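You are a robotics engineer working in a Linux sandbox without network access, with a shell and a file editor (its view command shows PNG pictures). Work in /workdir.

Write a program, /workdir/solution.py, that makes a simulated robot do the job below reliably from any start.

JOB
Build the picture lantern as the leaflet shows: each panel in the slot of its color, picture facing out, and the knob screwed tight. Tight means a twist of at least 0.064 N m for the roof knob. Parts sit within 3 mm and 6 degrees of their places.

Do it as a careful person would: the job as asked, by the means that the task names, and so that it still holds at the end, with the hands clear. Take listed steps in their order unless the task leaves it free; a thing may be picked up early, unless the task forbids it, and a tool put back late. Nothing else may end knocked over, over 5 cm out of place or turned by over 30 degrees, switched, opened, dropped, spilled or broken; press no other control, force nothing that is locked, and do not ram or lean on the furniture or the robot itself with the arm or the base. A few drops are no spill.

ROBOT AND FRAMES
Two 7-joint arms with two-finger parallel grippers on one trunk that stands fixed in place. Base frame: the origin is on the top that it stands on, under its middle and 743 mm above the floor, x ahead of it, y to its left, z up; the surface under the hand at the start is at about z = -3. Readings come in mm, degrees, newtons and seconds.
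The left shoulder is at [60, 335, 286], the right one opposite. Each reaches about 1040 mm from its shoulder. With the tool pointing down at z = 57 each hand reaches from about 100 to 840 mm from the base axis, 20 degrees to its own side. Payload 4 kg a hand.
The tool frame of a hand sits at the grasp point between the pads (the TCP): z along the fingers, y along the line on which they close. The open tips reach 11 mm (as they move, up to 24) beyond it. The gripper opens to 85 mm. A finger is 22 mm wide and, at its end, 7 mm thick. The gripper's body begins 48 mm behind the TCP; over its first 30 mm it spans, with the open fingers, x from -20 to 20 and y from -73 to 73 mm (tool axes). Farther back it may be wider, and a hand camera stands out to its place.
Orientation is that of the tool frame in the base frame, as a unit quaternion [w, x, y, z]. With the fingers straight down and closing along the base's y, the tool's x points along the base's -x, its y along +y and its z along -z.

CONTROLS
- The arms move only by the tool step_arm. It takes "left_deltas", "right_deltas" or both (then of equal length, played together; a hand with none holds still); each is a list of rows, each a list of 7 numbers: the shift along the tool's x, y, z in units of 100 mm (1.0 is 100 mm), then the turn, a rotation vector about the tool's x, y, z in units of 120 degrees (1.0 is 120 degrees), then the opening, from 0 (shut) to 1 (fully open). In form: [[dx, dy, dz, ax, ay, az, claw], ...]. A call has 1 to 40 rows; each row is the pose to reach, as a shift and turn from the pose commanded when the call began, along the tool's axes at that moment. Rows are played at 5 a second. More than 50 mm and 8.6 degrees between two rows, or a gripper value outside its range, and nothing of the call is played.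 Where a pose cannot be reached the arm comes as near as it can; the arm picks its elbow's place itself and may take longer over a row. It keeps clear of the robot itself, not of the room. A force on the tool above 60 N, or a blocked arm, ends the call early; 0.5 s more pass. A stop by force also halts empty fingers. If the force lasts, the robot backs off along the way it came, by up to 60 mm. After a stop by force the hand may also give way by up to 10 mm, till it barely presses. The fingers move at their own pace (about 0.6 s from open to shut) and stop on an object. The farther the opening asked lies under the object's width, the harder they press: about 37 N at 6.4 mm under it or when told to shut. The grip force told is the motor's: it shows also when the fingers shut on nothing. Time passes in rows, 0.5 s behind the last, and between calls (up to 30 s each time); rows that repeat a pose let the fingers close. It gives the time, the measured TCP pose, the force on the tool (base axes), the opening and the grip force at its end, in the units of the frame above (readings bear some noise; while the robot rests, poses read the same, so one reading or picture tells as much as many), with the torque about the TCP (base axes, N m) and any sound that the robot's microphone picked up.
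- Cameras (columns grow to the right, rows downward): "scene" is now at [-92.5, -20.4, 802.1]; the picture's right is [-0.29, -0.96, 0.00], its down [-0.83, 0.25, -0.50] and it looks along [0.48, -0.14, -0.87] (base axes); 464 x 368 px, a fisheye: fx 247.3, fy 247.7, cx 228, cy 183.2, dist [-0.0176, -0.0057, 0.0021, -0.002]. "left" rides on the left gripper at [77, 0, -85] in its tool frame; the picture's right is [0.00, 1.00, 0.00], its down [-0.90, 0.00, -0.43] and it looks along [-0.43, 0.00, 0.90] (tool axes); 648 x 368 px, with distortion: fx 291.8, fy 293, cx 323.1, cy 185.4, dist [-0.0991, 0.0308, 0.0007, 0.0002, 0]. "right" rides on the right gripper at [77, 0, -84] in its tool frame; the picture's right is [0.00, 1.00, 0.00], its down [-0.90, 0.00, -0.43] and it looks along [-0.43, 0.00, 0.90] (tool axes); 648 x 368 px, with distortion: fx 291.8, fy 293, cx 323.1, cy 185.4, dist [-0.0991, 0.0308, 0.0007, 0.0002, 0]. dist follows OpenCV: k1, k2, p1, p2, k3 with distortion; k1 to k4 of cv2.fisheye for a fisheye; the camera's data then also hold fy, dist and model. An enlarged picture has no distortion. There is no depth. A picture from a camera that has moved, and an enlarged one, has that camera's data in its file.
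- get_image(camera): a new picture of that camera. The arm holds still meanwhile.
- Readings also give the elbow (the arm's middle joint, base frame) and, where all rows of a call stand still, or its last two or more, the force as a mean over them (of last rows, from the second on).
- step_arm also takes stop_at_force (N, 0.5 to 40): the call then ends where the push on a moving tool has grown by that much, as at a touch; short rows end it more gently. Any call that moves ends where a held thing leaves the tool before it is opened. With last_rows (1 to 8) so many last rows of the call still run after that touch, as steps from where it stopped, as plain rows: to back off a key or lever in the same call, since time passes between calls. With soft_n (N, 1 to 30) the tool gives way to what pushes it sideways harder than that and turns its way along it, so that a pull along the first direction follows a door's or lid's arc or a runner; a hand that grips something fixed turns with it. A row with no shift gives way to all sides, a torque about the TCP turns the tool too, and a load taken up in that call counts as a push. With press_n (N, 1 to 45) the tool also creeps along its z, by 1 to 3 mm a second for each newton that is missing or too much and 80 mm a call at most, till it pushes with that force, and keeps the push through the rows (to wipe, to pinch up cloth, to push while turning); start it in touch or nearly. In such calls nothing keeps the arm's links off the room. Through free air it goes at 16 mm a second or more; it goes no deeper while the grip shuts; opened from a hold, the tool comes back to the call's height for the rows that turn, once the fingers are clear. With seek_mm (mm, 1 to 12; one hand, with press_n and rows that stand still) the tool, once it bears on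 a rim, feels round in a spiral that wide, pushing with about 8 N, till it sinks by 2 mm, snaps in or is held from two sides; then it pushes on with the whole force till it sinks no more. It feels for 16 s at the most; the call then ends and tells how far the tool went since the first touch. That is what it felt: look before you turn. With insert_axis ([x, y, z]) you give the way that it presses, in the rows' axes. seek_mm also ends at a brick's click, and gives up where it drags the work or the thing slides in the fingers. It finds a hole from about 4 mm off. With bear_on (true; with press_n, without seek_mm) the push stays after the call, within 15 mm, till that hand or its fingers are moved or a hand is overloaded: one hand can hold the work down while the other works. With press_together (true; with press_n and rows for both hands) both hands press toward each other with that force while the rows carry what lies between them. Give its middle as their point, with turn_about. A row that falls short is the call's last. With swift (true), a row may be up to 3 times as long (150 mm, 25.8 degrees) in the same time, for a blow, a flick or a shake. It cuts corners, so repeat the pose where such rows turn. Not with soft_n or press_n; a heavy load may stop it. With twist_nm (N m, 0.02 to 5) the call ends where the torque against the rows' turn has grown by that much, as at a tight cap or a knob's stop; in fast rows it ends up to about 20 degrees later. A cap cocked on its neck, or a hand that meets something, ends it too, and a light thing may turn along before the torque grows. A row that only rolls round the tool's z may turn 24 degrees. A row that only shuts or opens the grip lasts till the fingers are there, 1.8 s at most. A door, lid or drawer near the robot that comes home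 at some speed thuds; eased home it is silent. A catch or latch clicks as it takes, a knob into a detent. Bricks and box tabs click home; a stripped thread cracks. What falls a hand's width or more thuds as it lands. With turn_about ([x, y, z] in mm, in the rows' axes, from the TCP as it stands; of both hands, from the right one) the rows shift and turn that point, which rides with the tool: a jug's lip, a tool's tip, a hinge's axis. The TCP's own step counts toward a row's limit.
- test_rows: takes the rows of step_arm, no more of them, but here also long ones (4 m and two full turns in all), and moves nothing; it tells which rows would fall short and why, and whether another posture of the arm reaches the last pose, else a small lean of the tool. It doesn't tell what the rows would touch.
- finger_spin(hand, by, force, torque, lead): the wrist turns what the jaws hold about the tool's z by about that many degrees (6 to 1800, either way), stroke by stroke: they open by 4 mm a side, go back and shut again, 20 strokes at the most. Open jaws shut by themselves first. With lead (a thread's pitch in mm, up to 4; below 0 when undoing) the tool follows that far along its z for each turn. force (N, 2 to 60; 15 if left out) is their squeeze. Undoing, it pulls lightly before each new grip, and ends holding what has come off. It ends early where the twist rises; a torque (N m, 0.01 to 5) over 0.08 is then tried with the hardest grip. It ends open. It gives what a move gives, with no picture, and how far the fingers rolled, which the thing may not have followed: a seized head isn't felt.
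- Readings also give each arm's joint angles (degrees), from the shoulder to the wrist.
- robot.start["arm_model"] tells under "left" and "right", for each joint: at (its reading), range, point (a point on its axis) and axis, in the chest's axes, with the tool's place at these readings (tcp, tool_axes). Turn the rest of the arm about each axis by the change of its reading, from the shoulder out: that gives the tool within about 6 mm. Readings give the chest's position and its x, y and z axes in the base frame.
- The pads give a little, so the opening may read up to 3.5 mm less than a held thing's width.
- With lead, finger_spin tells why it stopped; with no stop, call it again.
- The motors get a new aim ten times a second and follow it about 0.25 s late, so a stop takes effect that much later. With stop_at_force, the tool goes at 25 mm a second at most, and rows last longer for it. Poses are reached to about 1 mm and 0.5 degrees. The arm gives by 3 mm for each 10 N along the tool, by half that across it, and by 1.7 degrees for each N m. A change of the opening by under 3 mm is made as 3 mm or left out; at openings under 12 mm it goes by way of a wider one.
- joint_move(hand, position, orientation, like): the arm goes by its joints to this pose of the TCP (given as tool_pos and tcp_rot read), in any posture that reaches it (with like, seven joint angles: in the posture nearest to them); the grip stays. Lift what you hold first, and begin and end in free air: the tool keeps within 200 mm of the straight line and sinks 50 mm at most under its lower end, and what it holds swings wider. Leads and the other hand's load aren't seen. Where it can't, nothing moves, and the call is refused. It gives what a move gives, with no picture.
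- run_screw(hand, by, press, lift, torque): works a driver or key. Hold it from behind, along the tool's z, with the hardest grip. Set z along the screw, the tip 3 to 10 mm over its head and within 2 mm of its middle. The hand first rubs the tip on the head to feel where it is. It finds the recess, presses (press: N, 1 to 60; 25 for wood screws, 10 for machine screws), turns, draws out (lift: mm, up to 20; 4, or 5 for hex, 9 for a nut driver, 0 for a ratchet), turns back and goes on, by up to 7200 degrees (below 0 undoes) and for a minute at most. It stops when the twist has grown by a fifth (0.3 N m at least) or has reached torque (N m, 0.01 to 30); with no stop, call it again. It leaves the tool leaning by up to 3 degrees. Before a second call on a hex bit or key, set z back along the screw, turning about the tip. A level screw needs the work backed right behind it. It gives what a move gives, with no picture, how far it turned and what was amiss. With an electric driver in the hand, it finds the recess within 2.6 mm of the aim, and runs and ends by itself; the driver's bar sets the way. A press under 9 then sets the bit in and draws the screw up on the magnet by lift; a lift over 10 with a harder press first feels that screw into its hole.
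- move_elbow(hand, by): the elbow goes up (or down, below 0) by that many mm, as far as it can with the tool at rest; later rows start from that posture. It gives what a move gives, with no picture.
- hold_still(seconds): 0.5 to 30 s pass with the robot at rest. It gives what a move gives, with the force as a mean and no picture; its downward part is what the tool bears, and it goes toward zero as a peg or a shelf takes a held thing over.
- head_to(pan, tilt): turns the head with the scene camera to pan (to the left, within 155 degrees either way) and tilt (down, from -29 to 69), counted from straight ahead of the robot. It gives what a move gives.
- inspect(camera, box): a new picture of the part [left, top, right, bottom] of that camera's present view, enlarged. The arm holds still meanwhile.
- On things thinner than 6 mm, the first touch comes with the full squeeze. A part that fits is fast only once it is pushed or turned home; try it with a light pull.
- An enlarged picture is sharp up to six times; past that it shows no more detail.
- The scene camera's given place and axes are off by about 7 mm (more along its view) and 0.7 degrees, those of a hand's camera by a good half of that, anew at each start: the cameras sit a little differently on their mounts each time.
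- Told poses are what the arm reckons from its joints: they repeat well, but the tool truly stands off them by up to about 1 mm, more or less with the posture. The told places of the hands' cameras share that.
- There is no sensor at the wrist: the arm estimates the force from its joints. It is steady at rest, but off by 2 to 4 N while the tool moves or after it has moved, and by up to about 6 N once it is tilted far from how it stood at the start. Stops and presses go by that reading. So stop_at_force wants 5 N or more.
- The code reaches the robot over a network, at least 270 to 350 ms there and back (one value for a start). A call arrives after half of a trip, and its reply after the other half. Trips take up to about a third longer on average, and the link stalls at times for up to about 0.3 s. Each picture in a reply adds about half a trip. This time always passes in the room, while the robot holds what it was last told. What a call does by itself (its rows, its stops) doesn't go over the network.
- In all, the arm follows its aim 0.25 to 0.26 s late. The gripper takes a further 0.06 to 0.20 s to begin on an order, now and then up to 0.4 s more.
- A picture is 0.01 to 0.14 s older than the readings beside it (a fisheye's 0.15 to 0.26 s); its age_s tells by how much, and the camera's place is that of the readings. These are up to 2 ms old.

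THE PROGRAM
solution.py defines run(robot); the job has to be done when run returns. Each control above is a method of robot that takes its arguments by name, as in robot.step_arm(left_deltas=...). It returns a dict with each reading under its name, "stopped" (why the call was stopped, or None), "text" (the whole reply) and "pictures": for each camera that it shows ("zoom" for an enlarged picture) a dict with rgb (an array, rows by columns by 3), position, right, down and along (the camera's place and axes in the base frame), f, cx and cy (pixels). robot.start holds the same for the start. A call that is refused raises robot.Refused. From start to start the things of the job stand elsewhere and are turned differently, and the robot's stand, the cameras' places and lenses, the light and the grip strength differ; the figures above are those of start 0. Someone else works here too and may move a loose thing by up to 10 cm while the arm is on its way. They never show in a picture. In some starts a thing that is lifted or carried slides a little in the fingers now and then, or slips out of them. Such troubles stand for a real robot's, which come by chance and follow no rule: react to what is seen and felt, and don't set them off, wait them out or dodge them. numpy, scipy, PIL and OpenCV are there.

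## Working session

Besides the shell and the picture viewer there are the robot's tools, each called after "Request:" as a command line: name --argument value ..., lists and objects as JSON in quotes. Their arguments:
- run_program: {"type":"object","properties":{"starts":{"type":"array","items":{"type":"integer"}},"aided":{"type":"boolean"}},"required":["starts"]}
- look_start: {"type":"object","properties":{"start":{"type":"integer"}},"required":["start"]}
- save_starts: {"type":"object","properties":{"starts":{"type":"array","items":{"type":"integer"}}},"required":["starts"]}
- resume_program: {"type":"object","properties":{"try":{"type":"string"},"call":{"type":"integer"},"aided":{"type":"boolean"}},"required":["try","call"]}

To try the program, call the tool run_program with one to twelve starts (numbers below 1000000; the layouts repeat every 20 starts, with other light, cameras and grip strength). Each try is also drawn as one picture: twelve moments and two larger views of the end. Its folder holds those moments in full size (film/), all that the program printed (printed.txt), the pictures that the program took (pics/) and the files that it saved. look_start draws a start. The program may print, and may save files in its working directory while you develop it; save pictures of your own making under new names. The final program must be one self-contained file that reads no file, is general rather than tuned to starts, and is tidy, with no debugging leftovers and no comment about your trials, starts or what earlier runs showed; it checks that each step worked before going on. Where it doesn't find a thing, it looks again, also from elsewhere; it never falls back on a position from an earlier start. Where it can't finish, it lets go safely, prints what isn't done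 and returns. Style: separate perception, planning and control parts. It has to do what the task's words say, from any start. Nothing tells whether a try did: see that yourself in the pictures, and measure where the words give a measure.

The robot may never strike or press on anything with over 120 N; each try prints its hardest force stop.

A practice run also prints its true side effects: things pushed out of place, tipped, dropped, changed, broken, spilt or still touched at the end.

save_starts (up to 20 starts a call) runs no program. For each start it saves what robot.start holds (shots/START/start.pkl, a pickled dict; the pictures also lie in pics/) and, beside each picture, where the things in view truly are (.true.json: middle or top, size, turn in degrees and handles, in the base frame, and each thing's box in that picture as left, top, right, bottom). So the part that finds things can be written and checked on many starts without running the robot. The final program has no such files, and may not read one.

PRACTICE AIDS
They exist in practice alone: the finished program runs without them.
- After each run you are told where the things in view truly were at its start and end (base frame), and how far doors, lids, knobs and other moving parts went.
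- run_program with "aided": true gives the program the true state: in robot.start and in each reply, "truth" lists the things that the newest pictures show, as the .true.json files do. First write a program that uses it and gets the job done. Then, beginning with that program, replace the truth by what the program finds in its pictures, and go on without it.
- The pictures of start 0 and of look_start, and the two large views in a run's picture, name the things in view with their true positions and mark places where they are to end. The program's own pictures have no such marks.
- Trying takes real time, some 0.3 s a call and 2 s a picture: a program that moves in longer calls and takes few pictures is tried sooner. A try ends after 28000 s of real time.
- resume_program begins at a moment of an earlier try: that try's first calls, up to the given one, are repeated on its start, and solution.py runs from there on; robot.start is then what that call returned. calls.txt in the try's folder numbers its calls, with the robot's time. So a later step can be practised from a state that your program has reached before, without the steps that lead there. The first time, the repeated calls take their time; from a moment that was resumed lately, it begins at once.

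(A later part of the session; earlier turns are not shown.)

View /workdir/dev/m0.png

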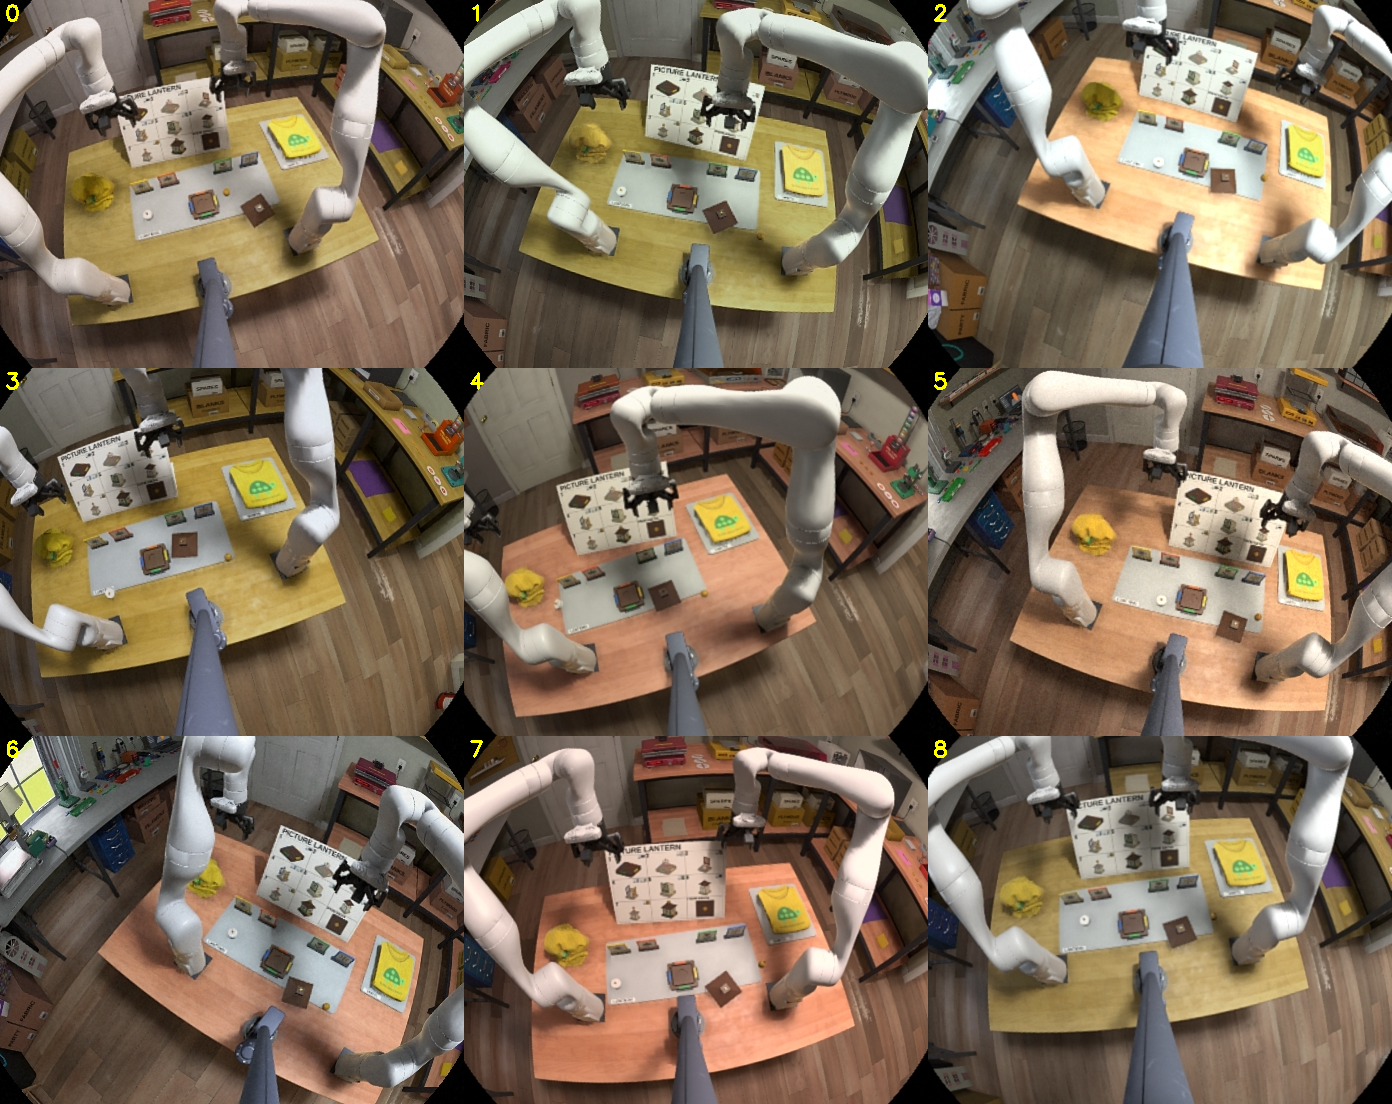

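```bash
cd /workdir; python3 -c "
import json,pickle
for s in range(20):
    t={}
    for c in ['scene','left','right']:
        for th in json.load(open(f'shots/{s}/pics/000_{c}.true.json'))['things']:
            t[th['name']+str(th.get('centre'))]=th
    d=pickle.load(open(f'shots/{s}/start.pkl','rb'))
    print('==',s,d['left_tool_pos'],d['left_tcp_rot'],d['right_tool_pos'],d['right_tcp_rot'],d['head pan, tilt'])
    for th in t.values():
        print('   ',th['name'],th.get('centre'),th.get('size'),th.get('yaw'),th.get('tilt'),th.get('foot_top_z'),{k:v for k,v in th.items() if k not in ('name','centre','size','yaw','tilt','foot_top_z','box','corners','own_corners')})
"
```

```text
== 0 [436.3, 143.8, 336.1] [0.001, 0.002, 1.0, 0.0] [497.0, -220.0, 291.0] [0.0, 0.0, 1.0, 0.0] [-16.8, 60.2]
    tulip panel [405.0, -151.0, 45.0] [66.0, 4.0, 80.0] -91.0 3 [5.0, 85.0] {}
    sun panel [411.0, 164.0, 45.0] [66.0, 4.0, 80.0] -91.0 3 [5.0, 85.0] {}
    leaf panel [409.0, 59.0, 45.0] [66.0, 4.0, 80.0] -91.0 3 [5.0, 85.0] {}
    snowflake panel [403.0, -256.0, 45.0] [66.0, 4.0, 80.0] -91.0 3 [5.0, 85.0] {}
    battery tea light [305.0, 162.0, 24.0] [36.0, 36.0, 37.0] -108.0 0 [5.0, 42.0] {}
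    lantern roof [206.0, -219.0, 30.0] [92.0, 92.0, 53.0] -164.0 11 [-7.0, 67.0] {}
    roof knob [311.0, -136.0, 17.0] [26.0, 26.0, 24.0] -159.0 0 [5.0, 29.0] {}
    lantern leaflet [624.0, -12.0, 130.0] [420.0, 193.0, 265.0] -95.0 0 [-3.0, 263.0] {}
    folded yellow t-shirt [477.0, -489.0, 36.0] [189.0, 229.0, 21.0] -90.0 0 [26.0, 47.0] {}
    lantern board [339.0, -45.0, 7.0] [540.0, 240.0, 20.0] -91.0 0 [-3.0, 17.0] {}
    lantern base [289.0, -44.0, 14.0] [94.0, 94.0, 18.0] -91.0 0 [5.0, 23.0] {}
    folded yellow t-shirt [488.0, -497.0, 15.0] [189.0, 229.0, 21.0] -92.0 0 [3.0, 28.0] {}
    yellow t-shirt [476.0, 390.0, 31.0] None None None None {'top_z': 109.0, 'lies_open': 0.19, 'neck': [490.0, 468.0, -1.0]}
    shirts board [476.0, -492.0, 1.0] [230.0, 270.0, 8.0] -91.0 0 [-3.0, 5.0] {}
== 1 [353.4, 294.4, 345.7] [0.0, 0.0, 1.0, 0.001] [374.9, -33.7, 277.7] [0.0, 0.0, 1.0, 0.0] [7.3, 62.9]
    tulip panel [360.0, -32.0, 47.0] [66.0, 4.0, 80.0] -93.0 3 [7.0, 87.0] {}
    sun panel [377.0, 283.0, 47.0] [66.0, 4.0, 80.0] -93.0 3 [7.0, 87.0] {}
    leaf panel [372.0, 178.0, 47.0] [66.0, 4.0, 80.0] -93.0 3 [7.0, 87.0] {}
    snowflake panel [354.0, -137.0, 47.0] [66.0, 4.0, 80.0] -93.0 3 [7.0, 87.0] {}
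    battery tea light [245.0, 301.0, 26.0] [36.0, 36.0, 37.0] 66.0 0 [7.0, 44.0] {}
    lantern roof [196.0, -56.0, 34.0] [92.0, 92.0, 53.0] -150.0 0 [7.0, 60.0] {}
    roof knob [145.0, -202.0, 11.0] [26.0, 26.0, 24.0] -42.0 0 [-1.0, 23.0] {}
    lantern leaflet [571.0, 51.0, 132.0] [420.0, 193.0, 265.0] -99.0 0 [-1.0, 265.0] {}
    lantern board [298.0, 77.0, 9.0] [540.0, 240.0, 20.0] -93.0 0 [-1.0, 19.0] {}
    lantern base [248.0, 79.0, 16.0] [94.0, 94.0, 18.0] -93.0 0 [7.0, 25.0] {}
    yellow t-shirt [450.0, 506.0, 33.0] None None None None {'top_z': 111.0, 'lies_open': 0.19, 'neck': [468.0, 584.0, 1.0]}
    folded yellow t-shirt [420.0, -372.0, 38.0] [189.0, 229.0, 21.0] -92.0 0 [28.0, 49.0] {}
    folded yellow t-shirt [430.0, -381.0, 17.0] [189.0, 229.0, 21.0] -94.0 0 [5.0, 30.0] {}
    shirts board [419.0, -376.0, 3.0] [230.0, 270.0, 8.0] -93.0 0 [-1.0, 7.0] {}
== 2 [402.8, 221.0, 337.3] [0.0, -0.001, 1.0, 0.001] [500.9, -211.5, 278.4] [0.0, 0.001, 1.0, 0.0] [19.9, 68.8]
    tulip panel [406.0, -70.0, 47.0] [66.0, 4.0, 80.0] -87.0 3 [7.0, 87.0] {}
    sun panel [389.0, 244.0, 47.0] [66.0, 4.0, 80.0] -87.0 3 [7.0, 87.0] {}
    leaf panel [394.0, 139.0, 47.0] [66.0, 4.0, 80.0] -87.0 3 [7.0, 87.0] {}
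    snowflake panel [412.0, -175.0, 47.0] [66.0, 4.0, 80.0] -87.0 3 [7.0, 87.0] {}
    battery tea light [238.0, 146.0, 26.0] [36.0, 36.0, 37.0] -141.0 0 [7.0, 44.0] {}
    lantern roof [251.0, -90.0, 34.0] [92.0, 92.0, 53.0] 17.0 0 [7.0, 60.0] {}
    roof knob [317.0, -238.0, 19.0] [26.0, 26.0, 24.0] 171.0 0 [7.0, 31.0] {}
    folded yellow t-shirt [503.0, -402.0, 38.0] [189.0, 229.0, 21.0] -86.0 0 [28.0, 49.0] {}
    folded yellow t-shirt [514.0, -409.0, 17.0] [189.0, 229.0, 21.0] -88.0 0 [5.0, 30.0] {}
    shirts board [502.0, -405.0, 3.0] [230.0, 270.0, 8.0] -87.0 0 [-1.0, 7.0] {}
    lantern leaflet [618.0, 126.0, 132.0] [420.0, 193.0, 265.0] -90.0 0 [-1.0, 265.0] {}
    lantern board [332.0, 31.0, 9.0] [540.0, 240.0, 20.0] -87.0 0 [-1.0, 19.0] {}
    lantern base [282.0, 28.0, 16.0] [94.0, 94.0, 18.0] -87.0 0 [7.0, 25.0] {}
    yellow t-shirt [437.0, 474.0, 33.0] None None None None {'top_z': 111.0, 'lies_open': 0.19, 'neck': [446.0, 553.0, 1.0]}
== 3 [433.9, 326.9, 273.6] [0.001, 0.0, 1.0, 0.0] [455.8, -64.7, 277.0] [0.0, 0.001, 1.0, 0.0] [-23.3, 68.8]
    tulip panel [355.0, -26.0, 41.0] [66.0, 4.0, 80.0] -97.0 3 [1.0, 81.0] {}
    sun panel [393.0, 287.0, 41.0] [66.0, 4.0, 80.0] -97.0 3 [1.0, 81.0] {}
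    leaf panel [380.0, 183.0, 41.0] [66.0, 4.0, 80.0] -97.0 3 [1.0, 81.0] {}
    snowflake panel [342.0, -130.0, 41.0] [66.0, 4.0, 80.0] -97.0 3 [1.0, 81.0] {}
    battery tea light [194.0, 285.0, 17.0] [36.0, 36.0, 37.0] -150.0 27 [-11.0, 45.0] {}
    lantern roof [259.0, -23.0, 27.0] [92.0, 92.0, 53.0] -110.0 0 [1.0, 54.0] {}
    roof knob [158.0, -144.0, 13.0] [26.0, 26.0, 24.0] 176.0 0 [1.0, 25.0] {}
    yellow t-shirt [481.0, 505.0, 26.0] None None None None {'top_z': 105.0, 'lies_open': 0.19, 'neck': [503.0, 581.0, -5.0]}
    lantern leaflet [599.0, 125.0, 126.0] [420.0, 193.0, 265.0] -100.0 0 [-7.0, 258.0] {}
    lantern board [300.0, 87.0, 3.0] [540.0, 240.0, 20.0] -97.0 0 [-7.0, 13.0] {}
    lantern base [250.0, 93.0, 10.0] [94.0, 94.0, 18.0] -97.0 0 [1.0, 19.0] {}
    folded yellow t-shirt [392.0, -369.0, 32.0] [189.0, 229.0, 21.0] -96.0 0 [22.0, 42.0] {}
    folded yellow t-shirt [402.0, -378.0, 11.0] [189.0, 229.0, 21.0] -98.0 0 [-1.0, 23.0] {}
    shirts board [390.0, -373.0, -3.0] [230.0, 270.0, 8.0] -97.0 0 [-7.0, 1.0] {}
== 4 [440.7, 566.3, 302.6] [-0.001, -0.002, 1.0, -0.001] [375.6, -20.8, 295.8] [0.0, 0.0, 1.0, 0.0] [-14.7, 58.7]
    tulip panel [385.0, 37.0, 45.0] [66.0, 4.0, 80.0] -84.0 3 [5.0, 85.0] {}
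    sun panel [351.0, 350.0, 45.0] [66.0, 4.0, 80.0] -84.0 3 [5.0, 85.0] {}
    leaf panel [362.0, 246.0, 45.0] [66.0, 4.0, 80.0] -84.0 3 [5.0, 85.0] {}
    snowflake panel [397.0, -67.0, 45.0] [66.0, 4.0, 80.0] -84.0 3 [5.0, 85.0] {}
    battery tea light [280.0, 415.0, 21.0] [36.0, 36.0, 37.0] -131.0 21 [-6.0, 47.0] {}
    lantern roof [230.0, 4.0, 32.0] [92.0, 92.0, 53.0] 99.0 0 [5.0, 58.0] {}
    yellow t-shirt [386.0, 583.0, 31.0] None None None None {'top_z': 109.0, 'lies_open': 0.19, 'neck': [391.0, 662.0, -1.0]}
    lantern leaflet [574.0, 112.0, 130.0] [420.0, 193.0, 265.0] -92.0 0 [-3.0, 263.0] {}
    lantern board [306.0, 134.0, 7.0] [540.0, 240.0, 20.0] -84.0 0 [-3.0, 17.0] {}
    lantern base [257.0, 129.0, 14.0] [94.0, 94.0, 18.0] -84.0 0 [5.0, 23.0] {}
    folded yellow t-shirt [500.0, -289.0, 36.0] [189.0, 229.0, 21.0] -82.0 0 [26.0, 47.0] {}
    folded yellow t-shirt [512.0, -295.0, 15.0] [189.0, 229.0, 21.0] -85.0 0 [3.0, 28.0] {}
    shirts board [499.0, -292.0, 1.0] [230.0, 270.0, 8.0] -84.0 0 [-3.0, 5.0] {}
== 5 [510.0, 189.6, 240.6] [0.001, -0.001, 1.0, -0.001] [415.1, -198.4, 268.7] [0.001, 0.001, 1.0, 0.001] [18.2, 58.2]
    tulip panel [355.0, -101.0, 40.0] [66.0, 4.0, 80.0] -86.0 3 [0.0, 80.0] {}
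    sun panel [331.0, 213.0, 40.0] [66.0, 4.0, 80.0] -86.0 3 [0.0, 80.0] {}
    leaf panel [339.0, 108.0, 40.0] [66.0, 4.0, 80.0] -86.0 3 [0.0, 80.0] {}
    snowflake panel [363.0, -206.0, 40.0] [66.0, 4.0, 80.0] -86.0 3 [0.0, 80.0] {}
    battery tea light [192.0, 92.0, 19.0] [36.0, 36.0, 37.0] 163.0 0 [0.0, 37.0] {}
    lantern roof [173.0, -167.0, 27.0] [92.0, 92.0, 53.0] 175.0 0 [0.0, 53.0] {}
    roof knob [234.0, -255.0, 12.0] [26.0, 26.0, 24.0] -41.0 0 [0.0, 24.0] {}
    lantern leaflet [536.0, -65.0, 125.0] [420.0, 193.0, 265.0] -85.0 0 [-8.0, 258.0] {}
    folded yellow t-shirt [459.0, -431.0, 32.0] [189.0, 229.0, 21.0] -84.0 0 [21.0, 42.0] {}
    folded yellow t-shirt [470.0, -438.0, 10.0] [189.0, 229.0, 21.0] -87.0 0 [-2.0, 23.0] {}
    yellow t-shirt [374.0, 444.0, 26.0] None None None None {'top_z': 104.0, 'lies_open': 0.19, 'neck': [381.0, 523.0, -6.0]}
    lantern board [279.0, -2.0, 2.0] [540.0, 240.0, 20.0] -86.0 0 [-8.0, 12.0] {}
    shirts board [458.0, -435.0, -4.0] [230.0, 270.0, 8.0] -86.0 0 [-8.0, 0.0] {}
    lantern base [229.0, -6.0, 9.0] [94.0, 94.0, 18.0] -86.0 0 [0.0, 18.0] {}
== 6 [457.7, 448.1, 246.3] [0.0, 0.0, 1.0, 0.0] [376.7, -2.3, 325.1] [0.001, 0.001, 1.0, 0.0] [36.8, 59.7]
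    tulip panel [363.0, -3.0, 46.0] [66.0, 4.0, 80.0] -85.0 3 [5.0, 86.0] {}
    sun panel [334.0, 311.0, 46.0] [66.0, 4.0, 80.0] -85.0 3 [5.0, 86.0] {}
    leaf panel [344.0, 207.0, 46.0] [66.0, 4.0, 80.0] -85.0 3 [5.0, 86.0] {}
    snowflake panel [372.0, -107.0, 46.0] [66.0, 4.0, 80.0] -85.0 3 [5.0, 86.0] {}
    battery tea light [229.0, 282.0, 24.0] [36.0, 36.0, 37.0] -51.0 0 [6.0, 43.0] {}
    lantern roof [181.0, -28.0, 32.0] [92.0, 92.0, 53.0] -165.0 0 [6.0, 59.0] {}
    roof knob [196.0, -141.0, 18.0] [26.0, 26.0, 24.0] 17.0 0 [6.0, 30.0] {}
    yellow t-shirt [374.0, 543.0, 31.0] None None None None {'top_z': 109.0, 'lies_open': 0.19, 'neck': [380.0, 622.0, -1.0]}
    lantern leaflet [549.0, 116.0, 130.0] [420.0, 193.0, 265.0] -85.0 0 [-2.0, 263.0] {}
    lantern board [286.0, 96.0, 8.0] [540.0, 240.0, 20.0] -85.0 0 [-2.0, 18.0] {}
    lantern base [236.0, 91.0, 15.0] [94.0, 94.0, 18.0] -85.0 0 [6.0, 24.0] {}
    folded yellow t-shirt [471.0, -331.0, 37.0] [189.0, 229.0, 21.0] -84.0 0 [26.0, 47.0] {}
== 7 [405.7, 215.0, 330.8] [0.001, 0.001, 1.0, 0.0] [504.7, -201.9, 263.7] [0.0, 0.0, 1.0, 0.0] [-4.3, 59.3]
    tulip panel [295.0, -87.0, 39.0] [66.0, 4.0, 80.0] -85.0 3 [-1.0, 79.0] {}
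    sun panel [266.0, 227.0, 39.0] [66.0, 4.0, 80.0] -85.0 3 [-1.0, 79.0] {}
    leaf panel [275.0, 122.0, 39.0] [66.0, 4.0, 80.0] -85.0 3 [-1.0, 79.0] {}
    snowflake panel [304.0, -191.0, 39.0] [66.0, 4.0, 80.0] -85.0 3 [-1.0, 79.0] {}
    battery tea light [146.0, 237.0, 18.0] [36.0, 36.0, 37.0] 53.0 0 [-1.0, 36.0] {}
    lantern roof [104.0, -126.0, 25.0] [92.0, 92.0, 53.0] 121.0 12 [-13.0, 64.0] {}
    roof knob [186.0, -279.0, 3.0] [26.0, 26.0, 24.0] 4.0 0 [-9.0, 15.0] {}
    lantern leaflet [487.0, 41.0, 124.0] [420.0, 193.0, 265.0] -90.0 0 [-9.0, 257.0] {}
    folded yellow t-shirt [404.0, -415.0, 30.0] [189.0, 229.0, 21.0] -83.0 0 [20.0, 41.0] {}
    folded yellow t-shirt [415.0, -421.0, 9.0] [189.0, 229.0, 21.0] -86.0 0 [-3.0, 22.0] {}
    shirts board [403.0, -418.0, -5.0] [230.0, 270.0, 8.0] -85.0 0 [-9.0, -1.0] {}
    yellow t-shirt [305.0, 459.0, 25.0] None None None None {'top_z': 103.0, 'lies_open': 0.19, 'neck': [311.0, 538.0, -7.0]}
    lantern board [217.0, 12.0, 1.0] [540.0, 240.0, 20.0] -85.0 0 [-9.0, 11.0] {}
== 8 [487.8, 239.0, 265.8] [0.0, 0.0, 1.0, 0.0] [444.4, -116.3, 276.5] [-0.001, -0.002, 1.0, 0.001] [-5.8, 68.0]
    tulip panel [319.0, -59.0, 47.0] [66.0, 4.0, 80.0] -88.0 3 [7.0, 87.0] {}
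    sun panel [307.0, 256.0, 47.0] [66.0, 4.0, 80.0] -88.0 3 [7.0, 87.0] {}
    leaf panel [311.0, 151.0, 47.0] [66.0, 4.0, 80.0] -88.0 3 [7.0, 87.0] {}
    snowflake panel [322.0, -164.0, 47.0] [66.0, 4.0, 80.0] -88.0 3 [7.0, 87.0] {}
    battery tea light [226.0, 210.0, 26.0] [36.0, 36.0, 37.0] 142.0 0 [7.0, 44.0] {}
    lantern roof [151.0, -111.0, 34.0] [92.0, 92.0, 53.0] 104.0 0 [7.0, 60.0] {}
    lantern leaflet [506.0, 22.0, 132.0] [420.0, 193.0, 265.0] -89.0 0 [-1.0, 265.0] {}
    yellow t-shirt [359.0, 485.0, 33.0] None None None None {'top_z': 111.0, 'lies_open': 0.19, 'neck': [369.0, 564.0, 1.0]}
    folded yellow t-shirt [409.0, -393.0, 38.0] [189.0, 229.0, 21.0] -87.0 0 [28.0, 49.0] {}
    lantern board [247.0, 43.0, 9.0] [540.0, 240.0, 20.0] -88.0 0 [-1.0, 19.0] {}
    folded yellow t-shirt [420.0, -400.0, 17.0] [189.0, 229.0, 21.0] -89.0 0 [5.0, 30.0] {}
    shirts board [408.0, -396.0, 3.0] [230.0, 270.0, 8.0] -88.0 0 [-1.0, 7.0] {}
    lantern base [197.0, 41.0, 16.0] [94.0, 94.0, 18.0] -88.0 0 [7.0, 25.0] {}
== 9 [416.4, 469.1, 355.4] [-0.001, 0.0, 1.0, 0.0] [376.9, -3.0, 294.4] [0.0, 0.001, 1.0, 0.0] [22.5, 59.5]
    tulip panel [327.0, 44.0, 48.0] [66.0, 4.0, 80.0] -95.0 3 [8.0, 88.0] {}
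    sun panel [353.0, 357.0, 48.0] [66.0, 4.0, 80.0] -95.0 3 [8.0, 88.0] {}
    leaf panel [345.0, 253.0, 48.0] [66.0, 4.0, 80.0] -95.0 3 [8.0, 88.0] {}
    snowflake panel [318.0, -61.0, 48.0] [66.0, 4.0, 80.0] -95.0 3 [8.0, 88.0] {}
    battery tea light [182.0, 276.0, 26.0] [36.0, 36.0, 37.0] -132.0 0 [8.0, 45.0] {}
    lantern roof [14.0, 128.0, 26.0] [92.0, 92.0, 53.0] -16.0 0 [0.0, 53.0] {}
    roof knob [186.0, -164.0, 11.0] [26.0, 26.0, 24.0] 27.0 140 [-8.0, 30.0] {}
    lantern leaflet [540.0, 193.0, 132.0] [420.0, 193.0, 265.0] -86.0 0 [0.0, 265.0] {}
    yellow t-shirt [433.0, 579.0, 33.0] None None None None {'top_z': 112.0, 'lies_open': 0.19, 'neck': [452.0, 656.0, 1.0]}
    lantern board [268.0, 154.0, 10.0] [540.0, 240.0, 20.0] -95.0 0 [0.0, 20.0] {}
    lantern base [218.0, 158.0, 17.0] [94.0, 94.0, 18.0] -95.0 0 [8.0, 26.0] {}
    folded yellow t-shirt [377.0, -298.0, 39.0] [189.0, 229.0, 21.0] -94.0 0 [29.0, 49.0] {}
    folded yellow t-shirt [387.0, -307.0, 18.0] [189.0, 229.0, 21.0] -96.0 0 [5.0, 30.0] {}
    shirts board [376.0, -302.0, 4.0] [230.0, 270.0, 8.0] -95.0 0 [0.0, 8.0] {}
== 10 [458.0, 293.7, 341.5] [0.001, -0.002, 1.0, 0.0] [453.9, -76.0, 291.7] [0.0, 0.0, 1.0, 0.0] [7.2, 47.4]
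    tulip panel [380.0, -69.0, 44.0] [66.0, 4.0, 80.0] -93.0 3 [4.0, 84.0] {}
    sun panel [395.0, 245.0, 44.0] [66.0, 4.0, 80.0] -93.0 3 [4.0, 84.0] {}
    leaf panel [390.0, 140.0, 44.0] [66.0, 4.0, 80.0] -93.0 3 [4.0, 84.0] {}
    snowflake panel [375.0, -174.0, 44.0] [66.0, 4.0, 80.0] -93.0 3 [4.0, 84.0] {}
    battery tea light [192.0, 164.0, 20.0] [36.0, 36.0, 37.0] -58.0 23 [-7.0, 47.0] {}
    lantern roof [166.0, -243.0, 28.0] [92.0, 92.0, 53.0] -84.0 10 [-6.0, 62.0] {}
    roof knob [138.0, -54.0, 8.0] [26.0, 26.0, 24.0] 100.0 0 [-4.0, 20.0] {}
    lantern leaflet [613.0, 46.0, 129.0] [420.0, 193.0, 265.0] -95.0 0 [-4.0, 262.0] {}
    lantern board [317.0, 39.0, 6.0] [540.0, 240.0, 20.0] -93.0 0 [-4.0, 16.0] {}
    lantern base [267.0, 41.0, 13.0] [94.0, 94.0, 18.0] -93.0 0 [4.0, 22.0] {}
    yellow t-shirt [466.0, 469.0, 30.0] None None None None {'top_z': 108.0, 'lies_open': 0.19, 'neck': [483.0, 547.0, -2.0]}
    folded yellow t-shirt [443.0, -409.0, 36.0] [189.0, 229.0, 21.0] -91.0 0 [25.0, 46.0] {}
    folded yellow t-shirt [453.0, -417.0, 14.0] [189.0, 229.0, 21.0] -94.0 0 [2.0, 27.0] {}
    shirts board [441.0, -413.0, 0.0] [230.0, 270.0, 8.0] -93.0 0 [-4.0, 4.0] {}
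== 11 [446.0, 111.2, 295.6] [0.0, 0.0, 1.0, 0.0] [454.9, -297.8, 252.4] [0.001, 0.0, 1.0, 0.0] [18.0, 68.8]
    tulip panel [402.0, -126.0, 42.0] [66.0, 4.0, 80.0] -84.0 3 [2.0, 82.0] {}
    sun panel [371.0, 188.0, 42.0] [66.0, 4.0, 80.0] -84.0 3 [2.0, 82.0] {}
    leaf panel [381.0, 83.0, 42.0] [66.0, 4.0, 80.0] -84.0 3 [2.0, 82.0] {}
    snowflake panel [413.0, -230.0, 42.0] [66.0, 4.0, 80.0] -84.0 3 [2.0, 82.0] {}
    battery tea light [217.0, 165.0, 20.0] [36.0, 36.0, 37.0] -48.0 0 [2.0, 39.0] {}
    lantern roof [293.0, -167.0, 28.0] [92.0, 92.0, 53.0] -84.0 0 [2.0, 55.0] {}
    roof knob [227.0, -322.0, 6.0] [26.0, 26.0, 24.0] 124.0 0 [-6.0, 18.0] {}
    lantern leaflet [589.0, 53.0, 126.0] [420.0, 193.0, 265.0] -88.0 0 [-6.0, 259.0] {}
    folded yellow t-shirt [514.0, -453.0, 33.0] [189.0, 229.0, 21.0] -83.0 0 [22.0, 43.0] {}
    folded yellow t-shirt [525.0, -460.0, 12.0] [189.0, 229.0, 21.0] -86.0 0 [-1.0, 24.0] {}
    shirts board [513.0, -457.0, -2.0] [230.0, 270.0, 8.0] -84.0 0 [-6.0, 2.0] {}
    lantern board [324.0, -28.0, 4.0] [540.0, 240.0, 20.0] -84.0 0 [-6.0, 14.0] {}
    lantern base [274.0, -33.0, 11.0] [94.0, 94.0, 18.0] -84.0 0 [2.0, 20.0] {}
    yellow t-shirt [409.0, 419.0, 27.0] None None None None {'top_z': 106.0, 'lies_open': 0.19, 'neck': [414.0, 499.0, -5.0]}
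== 12 [438.4, 137.5, 340.4] [0.001, 0.0, 1.0, 0.0] [491.6, -231.6, 303.2] [0.0, 0.0, 1.0, 0.0] [10.4, 68.8]
    tulip panel [331.0, -117.0, 44.0] [66.0, 4.0, 80.0] -88.0 3 [4.0, 84.0] {}
    sun panel [320.0, 198.0, 44.0] [66.0, 4.0, 80.0] -88.0 3 [4.0, 84.0] {}
    leaf panel [324.0, 93.0, 44.0] [66.0, 4.0, 80.0] -88.0 3 [4.0, 84.0] {}
    snowflake panel [335.0, -222.0, 44.0] [66.0, 4.0, 80.0] -88.0 3 [4.0, 84.0] {}
    battery tea light [217.0, 219.0, 22.0] [36.0, 36.0, 37.0] 159.0 0 [4.0, 41.0] {}
    lantern roof [146.0, -135.0, 30.0] [92.0, 92.0, 53.0] -2.0 0 [4.0, 57.0] {}
    roof knob [238.0, -248.0, 16.0] [26.0, 26.0, 24.0] -88.0 0 [4.0, 28.0] {}
    lantern leaflet [533.0, 22.0, 129.0] [420.0, 193.0, 265.0] -93.0 0 [-4.0, 261.0] {}
    folded yellow t-shirt [421.0, -451.0, 35.0] [189.0, 229.0, 21.0] -87.0 0 [25.0, 45.0] {}
    folded yellow t-shirt [432.0, -458.0, 14.0] [189.0, 229.0, 21.0] -89.0 0 [2.0, 26.0] {}
    shirts board [420.0, -454.0, 0.0] [230.0, 270.0, 8.0] -88.0 0 [-4.0, 4.0] {}
    lantern board [259.0, -15.0, 6.0] [540.0, 240.0, 20.0] -88.0 0 [-4.0, 16.0] {}
    yellow t-shirt [373.0, 427.0, 29.0] None None None None {'top_z': 108.0, 'lies_open': 0.19, 'neck': [383.0, 506.0, -2.0]}
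    lantern base [209.0, -16.0, 13.0] [94.0, 94.0, 18.0] -88.0 0 [4.0, 22.0] {}
== 13 [441.5, 127.5, 289.4] [0.0, 0.0, 1.0, 0.0] [530.1, -342.1, 280.6] [0.001, -0.001, 1.0, 0.0] [-16.2, 39.4]
    tulip panel [387.0, -153.0, 47.0] [66.0, 4.0, 80.0] -94.0 3 [7.0, 87.0] {}
    sun panel [407.0, 161.0, 47.0] [66.0, 4.0, 80.0] -94.0 3 [7.0, 87.0] {}
    leaf panel [400.0, 57.0, 47.0] [66.0, 4.0, 80.0] -94.0 3 [7.0, 87.0] {}
    snowflake panel [380.0, -258.0, 47.0] [66.0, 4.0, 80.0] -94.0 3 [7.0, 87.0] {}
    battery tea light [286.0, 209.0, 25.0] [36.0, 36.0, 37.0] -119.0 0 [7.0, 44.0] {}
    lantern roof [289.0, -166.0, 33.0] [92.0, 92.0, 53.0] 43.0 0 [7.0, 60.0] {}
    roof knob [230.0, -297.0, 19.0] [26.0, 26.0, 24.0] -171.0 0 [7.0, 31.0] {}
    folded yellow t-shirt [442.0, -494.0, 38.0] [189.0, 229.0, 21.0] -93.0 0 [27.0, 48.0] {}
    folded yellow t-shirt [453.0, -502.0, 17.0] [189.0, 229.0, 21.0] -95.0 0 [4.0, 29.0] {}
    lantern leaflet [579.0, -87.0, 131.0] [420.0, 193.0, 265.0] -89.0 0 [-1.0, 264.0] {}
    shirts board [441.0, -497.0, 3.0] [230.0, 270.0, 8.0] -94.0 0 [-1.0, 7.0] {}
    lantern board [326.0, -44.0, 9.0] [540.0, 240.0, 20.0] -94.0 0 [-1.0, 19.0] {}
    lantern base [276.0, -40.0, 16.0] [94.0, 94.0, 18.0] -94.0 0 [7.0, 25.0] {}
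    yellow t-shirt [483.0, 384.0, 32.0] None None None None {'top_z': 111.0, 'lies_open': 0.19, 'neck': [501.0, 461.0, 0.0]}
== 14 [490.9, 233.8, 250.7] [0.0, 0.001, 1.0, 0.0] [496.7, -220.7, 310.5] [0.0, 0.001, 1.0, 0.0] [-29.6, 56.7]
    tulip panel [385.0, -115.0, 47.0] [66.0, 4.0, 80.0] -86.0 3 [6.0, 87.0] {}
    sun panel [361.0, 199.0, 47.0] [66.0, 4.0, 80.0] -86.0 3 [6.0, 87.0] {}
    leaf panel [369.0, 94.0, 47.0] [66.0, 4.0, 80.0] -86.0 3 [6.0, 87.0] {}
    snowflake panel [393.0, -220.0, 47.0] [66.0, 4.0, 80.0] -86.0 3 [6.0, 87.0] {}
    battery tea light [230.0, 184.0, 25.0] [36.0, 36.0, 37.0] 104.0 0 [7.0, 44.0] {}
    lantern roof [289.0, -186.0, 33.0] [92.0, 92.0, 53.0] -72.0 0 [7.0, 60.0] {}
    lantern leaflet [567.0, 92.0, 131.0] [420.0, 193.0, 265.0] -79.0 0 [-1.0, 264.0] {}
    yellow t-shirt [404.0, 430.0, 32.0] None None None None {'top_z': 110.0, 'lies_open': 0.19, 'neck': [411.0, 509.0, 0.0]}
    folded yellow t-shirt [489.0, -445.0, 38.0] [189.0, 229.0, 21.0] -84.0 0 [27.0, 48.0] {}
    folded yellow t-shirt [500.0, -451.0, 17.0] [189.0, 229.0, 21.0] -87.0 0 [4.0, 29.0] {}
    shirts board [488.0, -448.0, 3.0] [230.0, 270.0, 8.0] -86.0 0 [-1.0, 7.0] {}
    lantern board [309.0, -16.0, 9.0] [540.0, 240.0, 20.0] -86.0 0 [-1.0, 19.0] {}
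    lantern base [260.0, -19.0, 16.0] [94.0, 94.0, 18.0] -86.0 0 [7.0, 25.0] {}
== 15 [438.1, 139.5, 276.1] [0.0, 0.0, 1.0, 0.0] [480.3, -254.5, 300.9] [0.001, -0.001, 1.0, -0.001] [9.4, 61.2]
    tulip panel [390.0, -114.0, 45.0] [66.0, 4.0, 80.0] -87.0 3 [5.0, 85.0] {}
    sun panel [372.0, 201.0, 45.0] [66.0, 4.0, 80.0] -87.0 3 [5.0, 85.0] {}
    leaf panel [378.0, 96.0, 45.0] [66.0, 4.0, 80.0] -87.0 3 [5.0, 85.0] {}
    snowflake panel [396.0, -219.0, 45.0] [66.0, 4.0, 80.0] -87.0 3 [5.0, 85.0] {}
    battery tea light [208.0, 148.0, 24.0] [36.0, 36.0, 37.0] -37.0 0 [5.0, 42.0] {}
    lantern roof [299.0, -147.0, 32.0] [92.0, 92.0, 53.0] -102.0 0 [5.0, 58.0] {}
    roof knob [256.0, -276.0, 17.0] [26.0, 26.0, 24.0] -91.0 0 [5.0, 29.0] {}
    lantern leaflet [598.0, -82.0, 130.0] [420.0, 193.0, 265.0] -85.0 0 [-3.0, 262.0] {}
    folded yellow t-shirt [487.0, -446.0, 36.0] [189.0, 229.0, 21.0] -85.0 0 [26.0, 47.0] {}
    lantern board [316.0, -13.0, 7.0] [540.0, 240.0, 20.0] -87.0 0 [-3.0, 17.0] {}
    folded yellow t-shirt [498.0, -453.0, 15.0] [189.0, 229.0, 21.0] -88.0 0 [3.0, 27.0] {}
    lantern base [266.0, -16.0, 14.0] [94.0, 94.0, 18.0] -87.0 0 [5.0, 23.0] {}
    shirts board [486.0, -449.0, 1.0] [230.0, 270.0, 8.0] -87.0 0 [-3.0, 5.0] {}
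    yellow t-shirt [419.0, 431.0, 30.0] None None None None {'top_z': 109.0, 'lies_open': 0.19, 'neck': [428.0, 510.0, -1.0]}
== 16 [540.7, 55.9, 284.3] [0.0, 0.0, 1.0, 0.0] [484.9, -332.4, 312.6] [0.0, 0.001, 1.0, 0.001] [12.4, 58.8]
    tulip panel [343.0, -197.0, 40.0] [66.0, 4.0, 80.0] -96.0 3 [0.0, 80.0] {}
    sun panel [375.0, 116.0, 40.0] [66.0, 4.0, 80.0] -96.0 3 [0.0, 80.0] {}
    leaf panel [364.0, 12.0, 40.0] [66.0, 4.0, 80.0] -96.0 3 [0.0, 80.0] {}
    snowflake panel [332.0, -301.0, 40.0] [66.0, 4.0, 80.0] -96.0 3 [0.0, 80.0] {}
    battery tea light [256.0, 138.0, 19.0] [36.0, 36.0, 37.0] -82.0 0 [0.0, 37.0] {}
    lantern roof [128.0, -215.0, 24.0] [92.0, 92.0, 53.0] -109.0 8 [-11.0, 58.0] {}
    roof knob [242.0, -172.0, 12.0] [26.0, 26.0, 24.0] -69.0 0 [0.0, 24.0] {}
    lantern leaflet [588.0, 15.0, 125.0] [420.0, 193.0, 265.0] -94.0 0 [-8.0, 258.0] {}
    folded yellow t-shirt [386.0, -540.0, 31.0] [189.0, 229.0, 21.0] -95.0 0 [21.0, 42.0] {}
    folded yellow t-shirt [396.0, -549.0, 10.0] [189.0, 229.0, 21.0] -97.0 0 [-2.0, 23.0] {}
    yellow t-shirt [459.0, 336.0, 26.0] None None None None {'top_z': 104.0, 'lies_open': 0.19, 'neck': [480.0, 413.0, -6.0]}
    shirts board [384.0, -543.0, -4.0] [230.0, 270.0, 8.0] -96.0 0 [-8.0, 0.0] {}
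    lantern board [286.0, -85.0, 2.0] [540.0, 240.0, 20.0] -96.0 0 [-8.0, 12.0] {}
    lantern base [236.0, -80.0, 9.0] [94.0, 94.0, 18.0] -96.0 0 [0.0, 18.0] {}
== 17 [433.0, 154.7, 337.7] [0.0, 0.0, 1.0, 0.0] [426.0, -175.1, 271.9] [0.001, 0.0, 1.0, 0.0] [-16.2, 62.4]
    tulip panel [388.0, -123.0, 42.0] [66.0, 4.0, 80.0] -86.0 3 [2.0, 82.0] {}
    sun panel [367.0, 191.0, 42.0] [66.0, 4.0, 80.0] -86.0 3 [2.0, 82.0] {}
    leaf panel [374.0, 86.0, 42.0] [66.0, 4.0, 80.0] -86.0 3 [2.0, 82.0] {}
    snowflake panel [396.0, -228.0, 42.0] [66.0, 4.0, 80.0] -86.0 3 [2.0, 82.0] {}
    battery tea light [306.0, 263.0, 16.0] [36.0, 36.0, 37.0] 136.0 17 [-9.0, 41.0] {}
    lantern roof [246.0, -143.0, 28.0] [92.0, 92.0, 53.0] 0.0 0 [2.0, 55.0] {}
    roof knob [146.0, -231.0, 6.0] [26.0, 26.0, 24.0] 89.0 90 [-12.0, 25.0] {}
    lantern leaflet [568.0, 85.0, 126.0] [420.0, 193.0, 265.0] -89.0 0 [-6.0, 259.0] {}
    lantern board [313.0, -23.0, 4.0] [540.0, 240.0, 20.0] -86.0 0 [-6.0, 14.0] {}
    lantern base [264.0, -26.0, 11.0] [94.0, 94.0, 18.0] -86.0 0 [2.0, 20.0] {}
    folded yellow t-shirt [489.0, -454.0, 33.0] [189.0, 229.0, 21.0] -85.0 0 [22.0, 43.0] {}
    folded yellow t-shirt [501.0, -461.0, 12.0] [189.0, 229.0, 21.0] -87.0 0 [-1.0, 24.0] {}
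    shirts board [488.0, -457.0, -2.0] [230.0, 270.0, 8.0] -86.0 0 [-6.0, 2.0] {}
    yellow t-shirt [412.0, 422.0, 27.0] None None None None {'top_z': 106.0, 'lies_open': 0.19, 'neck': [420.0, 501.0, -5.0]}
== 18 [406.9, 477.3, 353.1] [0.0, 0.0, 1.0, 0.001] [374.1, 38.0, 353.9] [0.0, 0.001, 1.0, 0.0] [37.9, 45.6]
    tulip panel [378.0, -1.0, 45.0] [66.0, 4.0, 80.0] -87.0 3 [5.0, 85.0] {}
    sun panel [362.0, 313.0, 45.0] [66.0, 4.0, 80.0] -87.0 3 [5.0, 85.0] {}
    leaf panel [367.0, 209.0, 45.0] [66.0, 4.0, 80.0] -87.0 3 [5.0, 85.0] {}
    snowflake panel [384.0, -106.0, 45.0] [66.0, 4.0, 80.0] -87.0 3 [5.0, 85.0] {}
    battery tea light [209.0, 298.0, 24.0] [36.0, 36.0, 37.0] -29.0 0 [5.0, 42.0] {}
    lantern roof [251.0, -81.0, 32.0] [92.0, 92.0, 53.0] -2.0 0 [5.0, 58.0] {}
    roof knob [113.0, 38.0, 9.0] [26.0, 26.0, 24.0] 161.0 0 [-3.0, 21.0] {}
    yellow t-shirt [411.0, 543.0, 31.0] None None None None {'top_z': 109.0, 'lies_open': 0.19, 'neck': [420.0, 622.0, -1.0]}
    lantern leaflet [578.0, 72.0, 130.0] [420.0, 193.0, 265.0] -90.0 0 [-3.0, 263.0] {}
    lantern board [305.0, 100.0, 7.0] [540.0, 240.0, 20.0] -87.0 0 [-3.0, 17.0] {}
    lantern base [255.0, 98.0, 14.0] [94.0, 94.0, 18.0] -87.0 0 [5.0, 23.0] {}
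== 19 [425.2, 338.9, 321.0] [0.001, 0.0, 1.0, -0.001] [375.0, -24.5, 295.0] [0.0, 0.002, 1.0, 0.001] [26.9, 59.5]
    tulip panel [402.0, 31.0, 41.0] [66.0, 4.0, 80.0] -83.0 3 [1.0, 81.0] {}
    sun panel [364.0, 344.0, 41.0] [66.0, 4.0, 80.0] -83.0 3 [1.0, 81.0] {}
    leaf panel [377.0, 239.0, 41.0] [66.0, 4.0, 80.0] -83.0 3 [1.0, 81.0] {}
    snowflake panel [415.0, -73.0, 41.0] [66.0, 4.0, 80.0] -83.0 3 [1.0, 81.0] {}
    battery tea light [167.0, 275.0, 16.0] [36.0, 36.0, 37.0] 73.0 17 [-9.0, 40.0] {}
    lantern roof [210.0, -12.0, 27.0] [92.0, 92.0, 53.0] 8.0 15 [-11.0, 64.0] {}
    roof knob [255.0, -103.0, 13.0] [26.0, 26.0, 24.0] 62.0 0 [1.0, 25.0] {}
    lantern base [272.0, 121.0, 10.0] [94.0, 94.0, 18.0] -83.0 0 [1.0, 19.0] {}
    lantern board [322.0, 127.0, 3.0] [540.0, 240.0, 20.0] -83.0 0 [-7.0, 13.0] {}
    lantern leaflet [580.0, 151.0, 126.0] [420.0, 193.0, 265.0] -86.0 0 [-7.0, 259.0] {}
    yellow t-shirt [397.0, 576.0, 27.0] None None None None {'top_z': 105.0, 'lies_open': 0.19, 'neck': [400.0, 656.0, -5.0]}
    folded yellow t-shirt [520.0, -294.0, 32.0] [189.0, 229.0, 21.0] -82.0 0 [22.0, 43.0] {}
    folded yellow t-shirt [532.0, -300.0, 11.0] [189.0, 229.0, 21.0] -84.0 0 [-1.0, 24.0] {}
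    shirts board [520.0, -297.0, -3.0] [230.0, 270.0, 8.0] -83.0 0 [-7.0, 1.0] {}
```

```bash
cd /workdir; cat > dev/base.py <<'EOF'
import numpy as np, cv2, pickle
from scipy.spatial.transform import Rotation as Rot

def q2R(q): return Rot.from_quat([q[1],q[2],q[3],q[0]]).as_matrix()
def R2q(R):
    x,y,z,w=Rot.from_matrix(R).as_quat(); return [w,x,y,z]
def Rz(d): return Rot.from_euler('z',d,degrees=True).as_matrix()
def Ry(d): return Rot.from_euler('y',d,degrees=True).as_matrix()
def Rx(d): return Rot.from_euler('x',d,degrees=True).as_matrix()
DOWN=np.diag([-1.,1,-1])
class Arm:
    def __init__(s,robot,hand):
        s.r=robot; s.h=hand; s.last=robot.start
        s.p=np.array(robot.start[hand+'_tool_pos']); s.R=q2R(robot.start[hand+'_tcp_rot']); s.g=min(1,robot.start[hand+'_gripper_width']/85)
    def go(s,p=None,R=None,g=None,step=45,astep=8,hold=0,**kw):
        p=s.p if p is None else np.array(p,float); R=s.R if R is None else R; g=s.g if g is None else g
        d=s.R.T@(p-s.p); rv=Rot.from_matrix(s.R.T@R).as_rotvec(degrees=True)
        n=int(max(1,np.ceil(np.linalg.norm(d)/step),np.ceil(np.linalg.norm(rv)/astep)))
        rows=[[*(d*k/n/100),*(rv*k/n/120),g] for k in range(1,n+1)]
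        rows+= [rows[-1]]*hold
        o=s.r.step_arm(**{s.h+'_deltas':[[float(x) for x in r] for r in rows]},**kw)
        s.last=o; s.g=g
        mp=np.array(o[s.h+'_tool_pos']); mR=q2R(o[s.h+'_tcp_rot'])
        print(s.h,'go',p.round(1),'->',mp,'rot err',Rot.from_matrix(R.T@mR).as_rotvec(degrees=True).round(2),'F',o[s.h+'_force'],'w',o[s.h+'_gripper_width'],'gf',o[s.h+'_grip_force'],'J',o[s.h+'_joint angles'],o['stopped'],'t',o['time_s'])
        if o['stopped'] or kw: s.p=mp; s.R=mR
        else: s.p=p; s.R=R
        return o
def truth(o):
    return {t['name']:t for t in o['truth']} if isinstance(o['truth'],list) else o['truth']
EOF
cat dev/base.py > solution.py; cat >> solution.py <<'EOF'
def run(robot):
    print(robot.start.keys()); print(robot.start['truth'])
    L=Arm(robot,'left'); R=Arm(robot,'right')
    o=L.go([350,420,330]); print(o['text']); print(o.keys(), o['pictures'].keys())
    R.go([350,-420,330])
    o=robot.head_to(pan=0,tilt=50); print(o['text']); print(o['pictures'].keys())
    o=robot.inspect(camera='scene',box=[160,105,300,205]); print(o['text']); print({k:v for k,v in o['pictures']['zoom'].items() if k!='rgb'})
    # leaflet by the hand camera
    R.go([400,-12,260],DOWN@Ry(-30))
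    o=robot.get_image(camera='right'); print(o['text'])
    R.go([400,-12,260],Rz(0)@DOWN)
    R.go([289,-44,140],DOWN)
    robot.inspect(camera='right',box=[220,40,430,200])
    R.go([206,-219,160],DOWN)
    robot.inspect(camera='right',box=[220,40,430,200])
    R.go([311,-136,110],DOWN)
    robot.inspect(camera='right',box=[270,80,380,170])
    R.go([330,-200,130],DOWN@Ry(-20))
    R.go([350,-420,330],DOWN)
    L.go([305,162,130],DOWN)
    robot.inspect(camera='left',box=[270,80,380,170])
    L.go([330,110,130],DOWN@Ry(-20))
EOF
```

```text
(no output)
```

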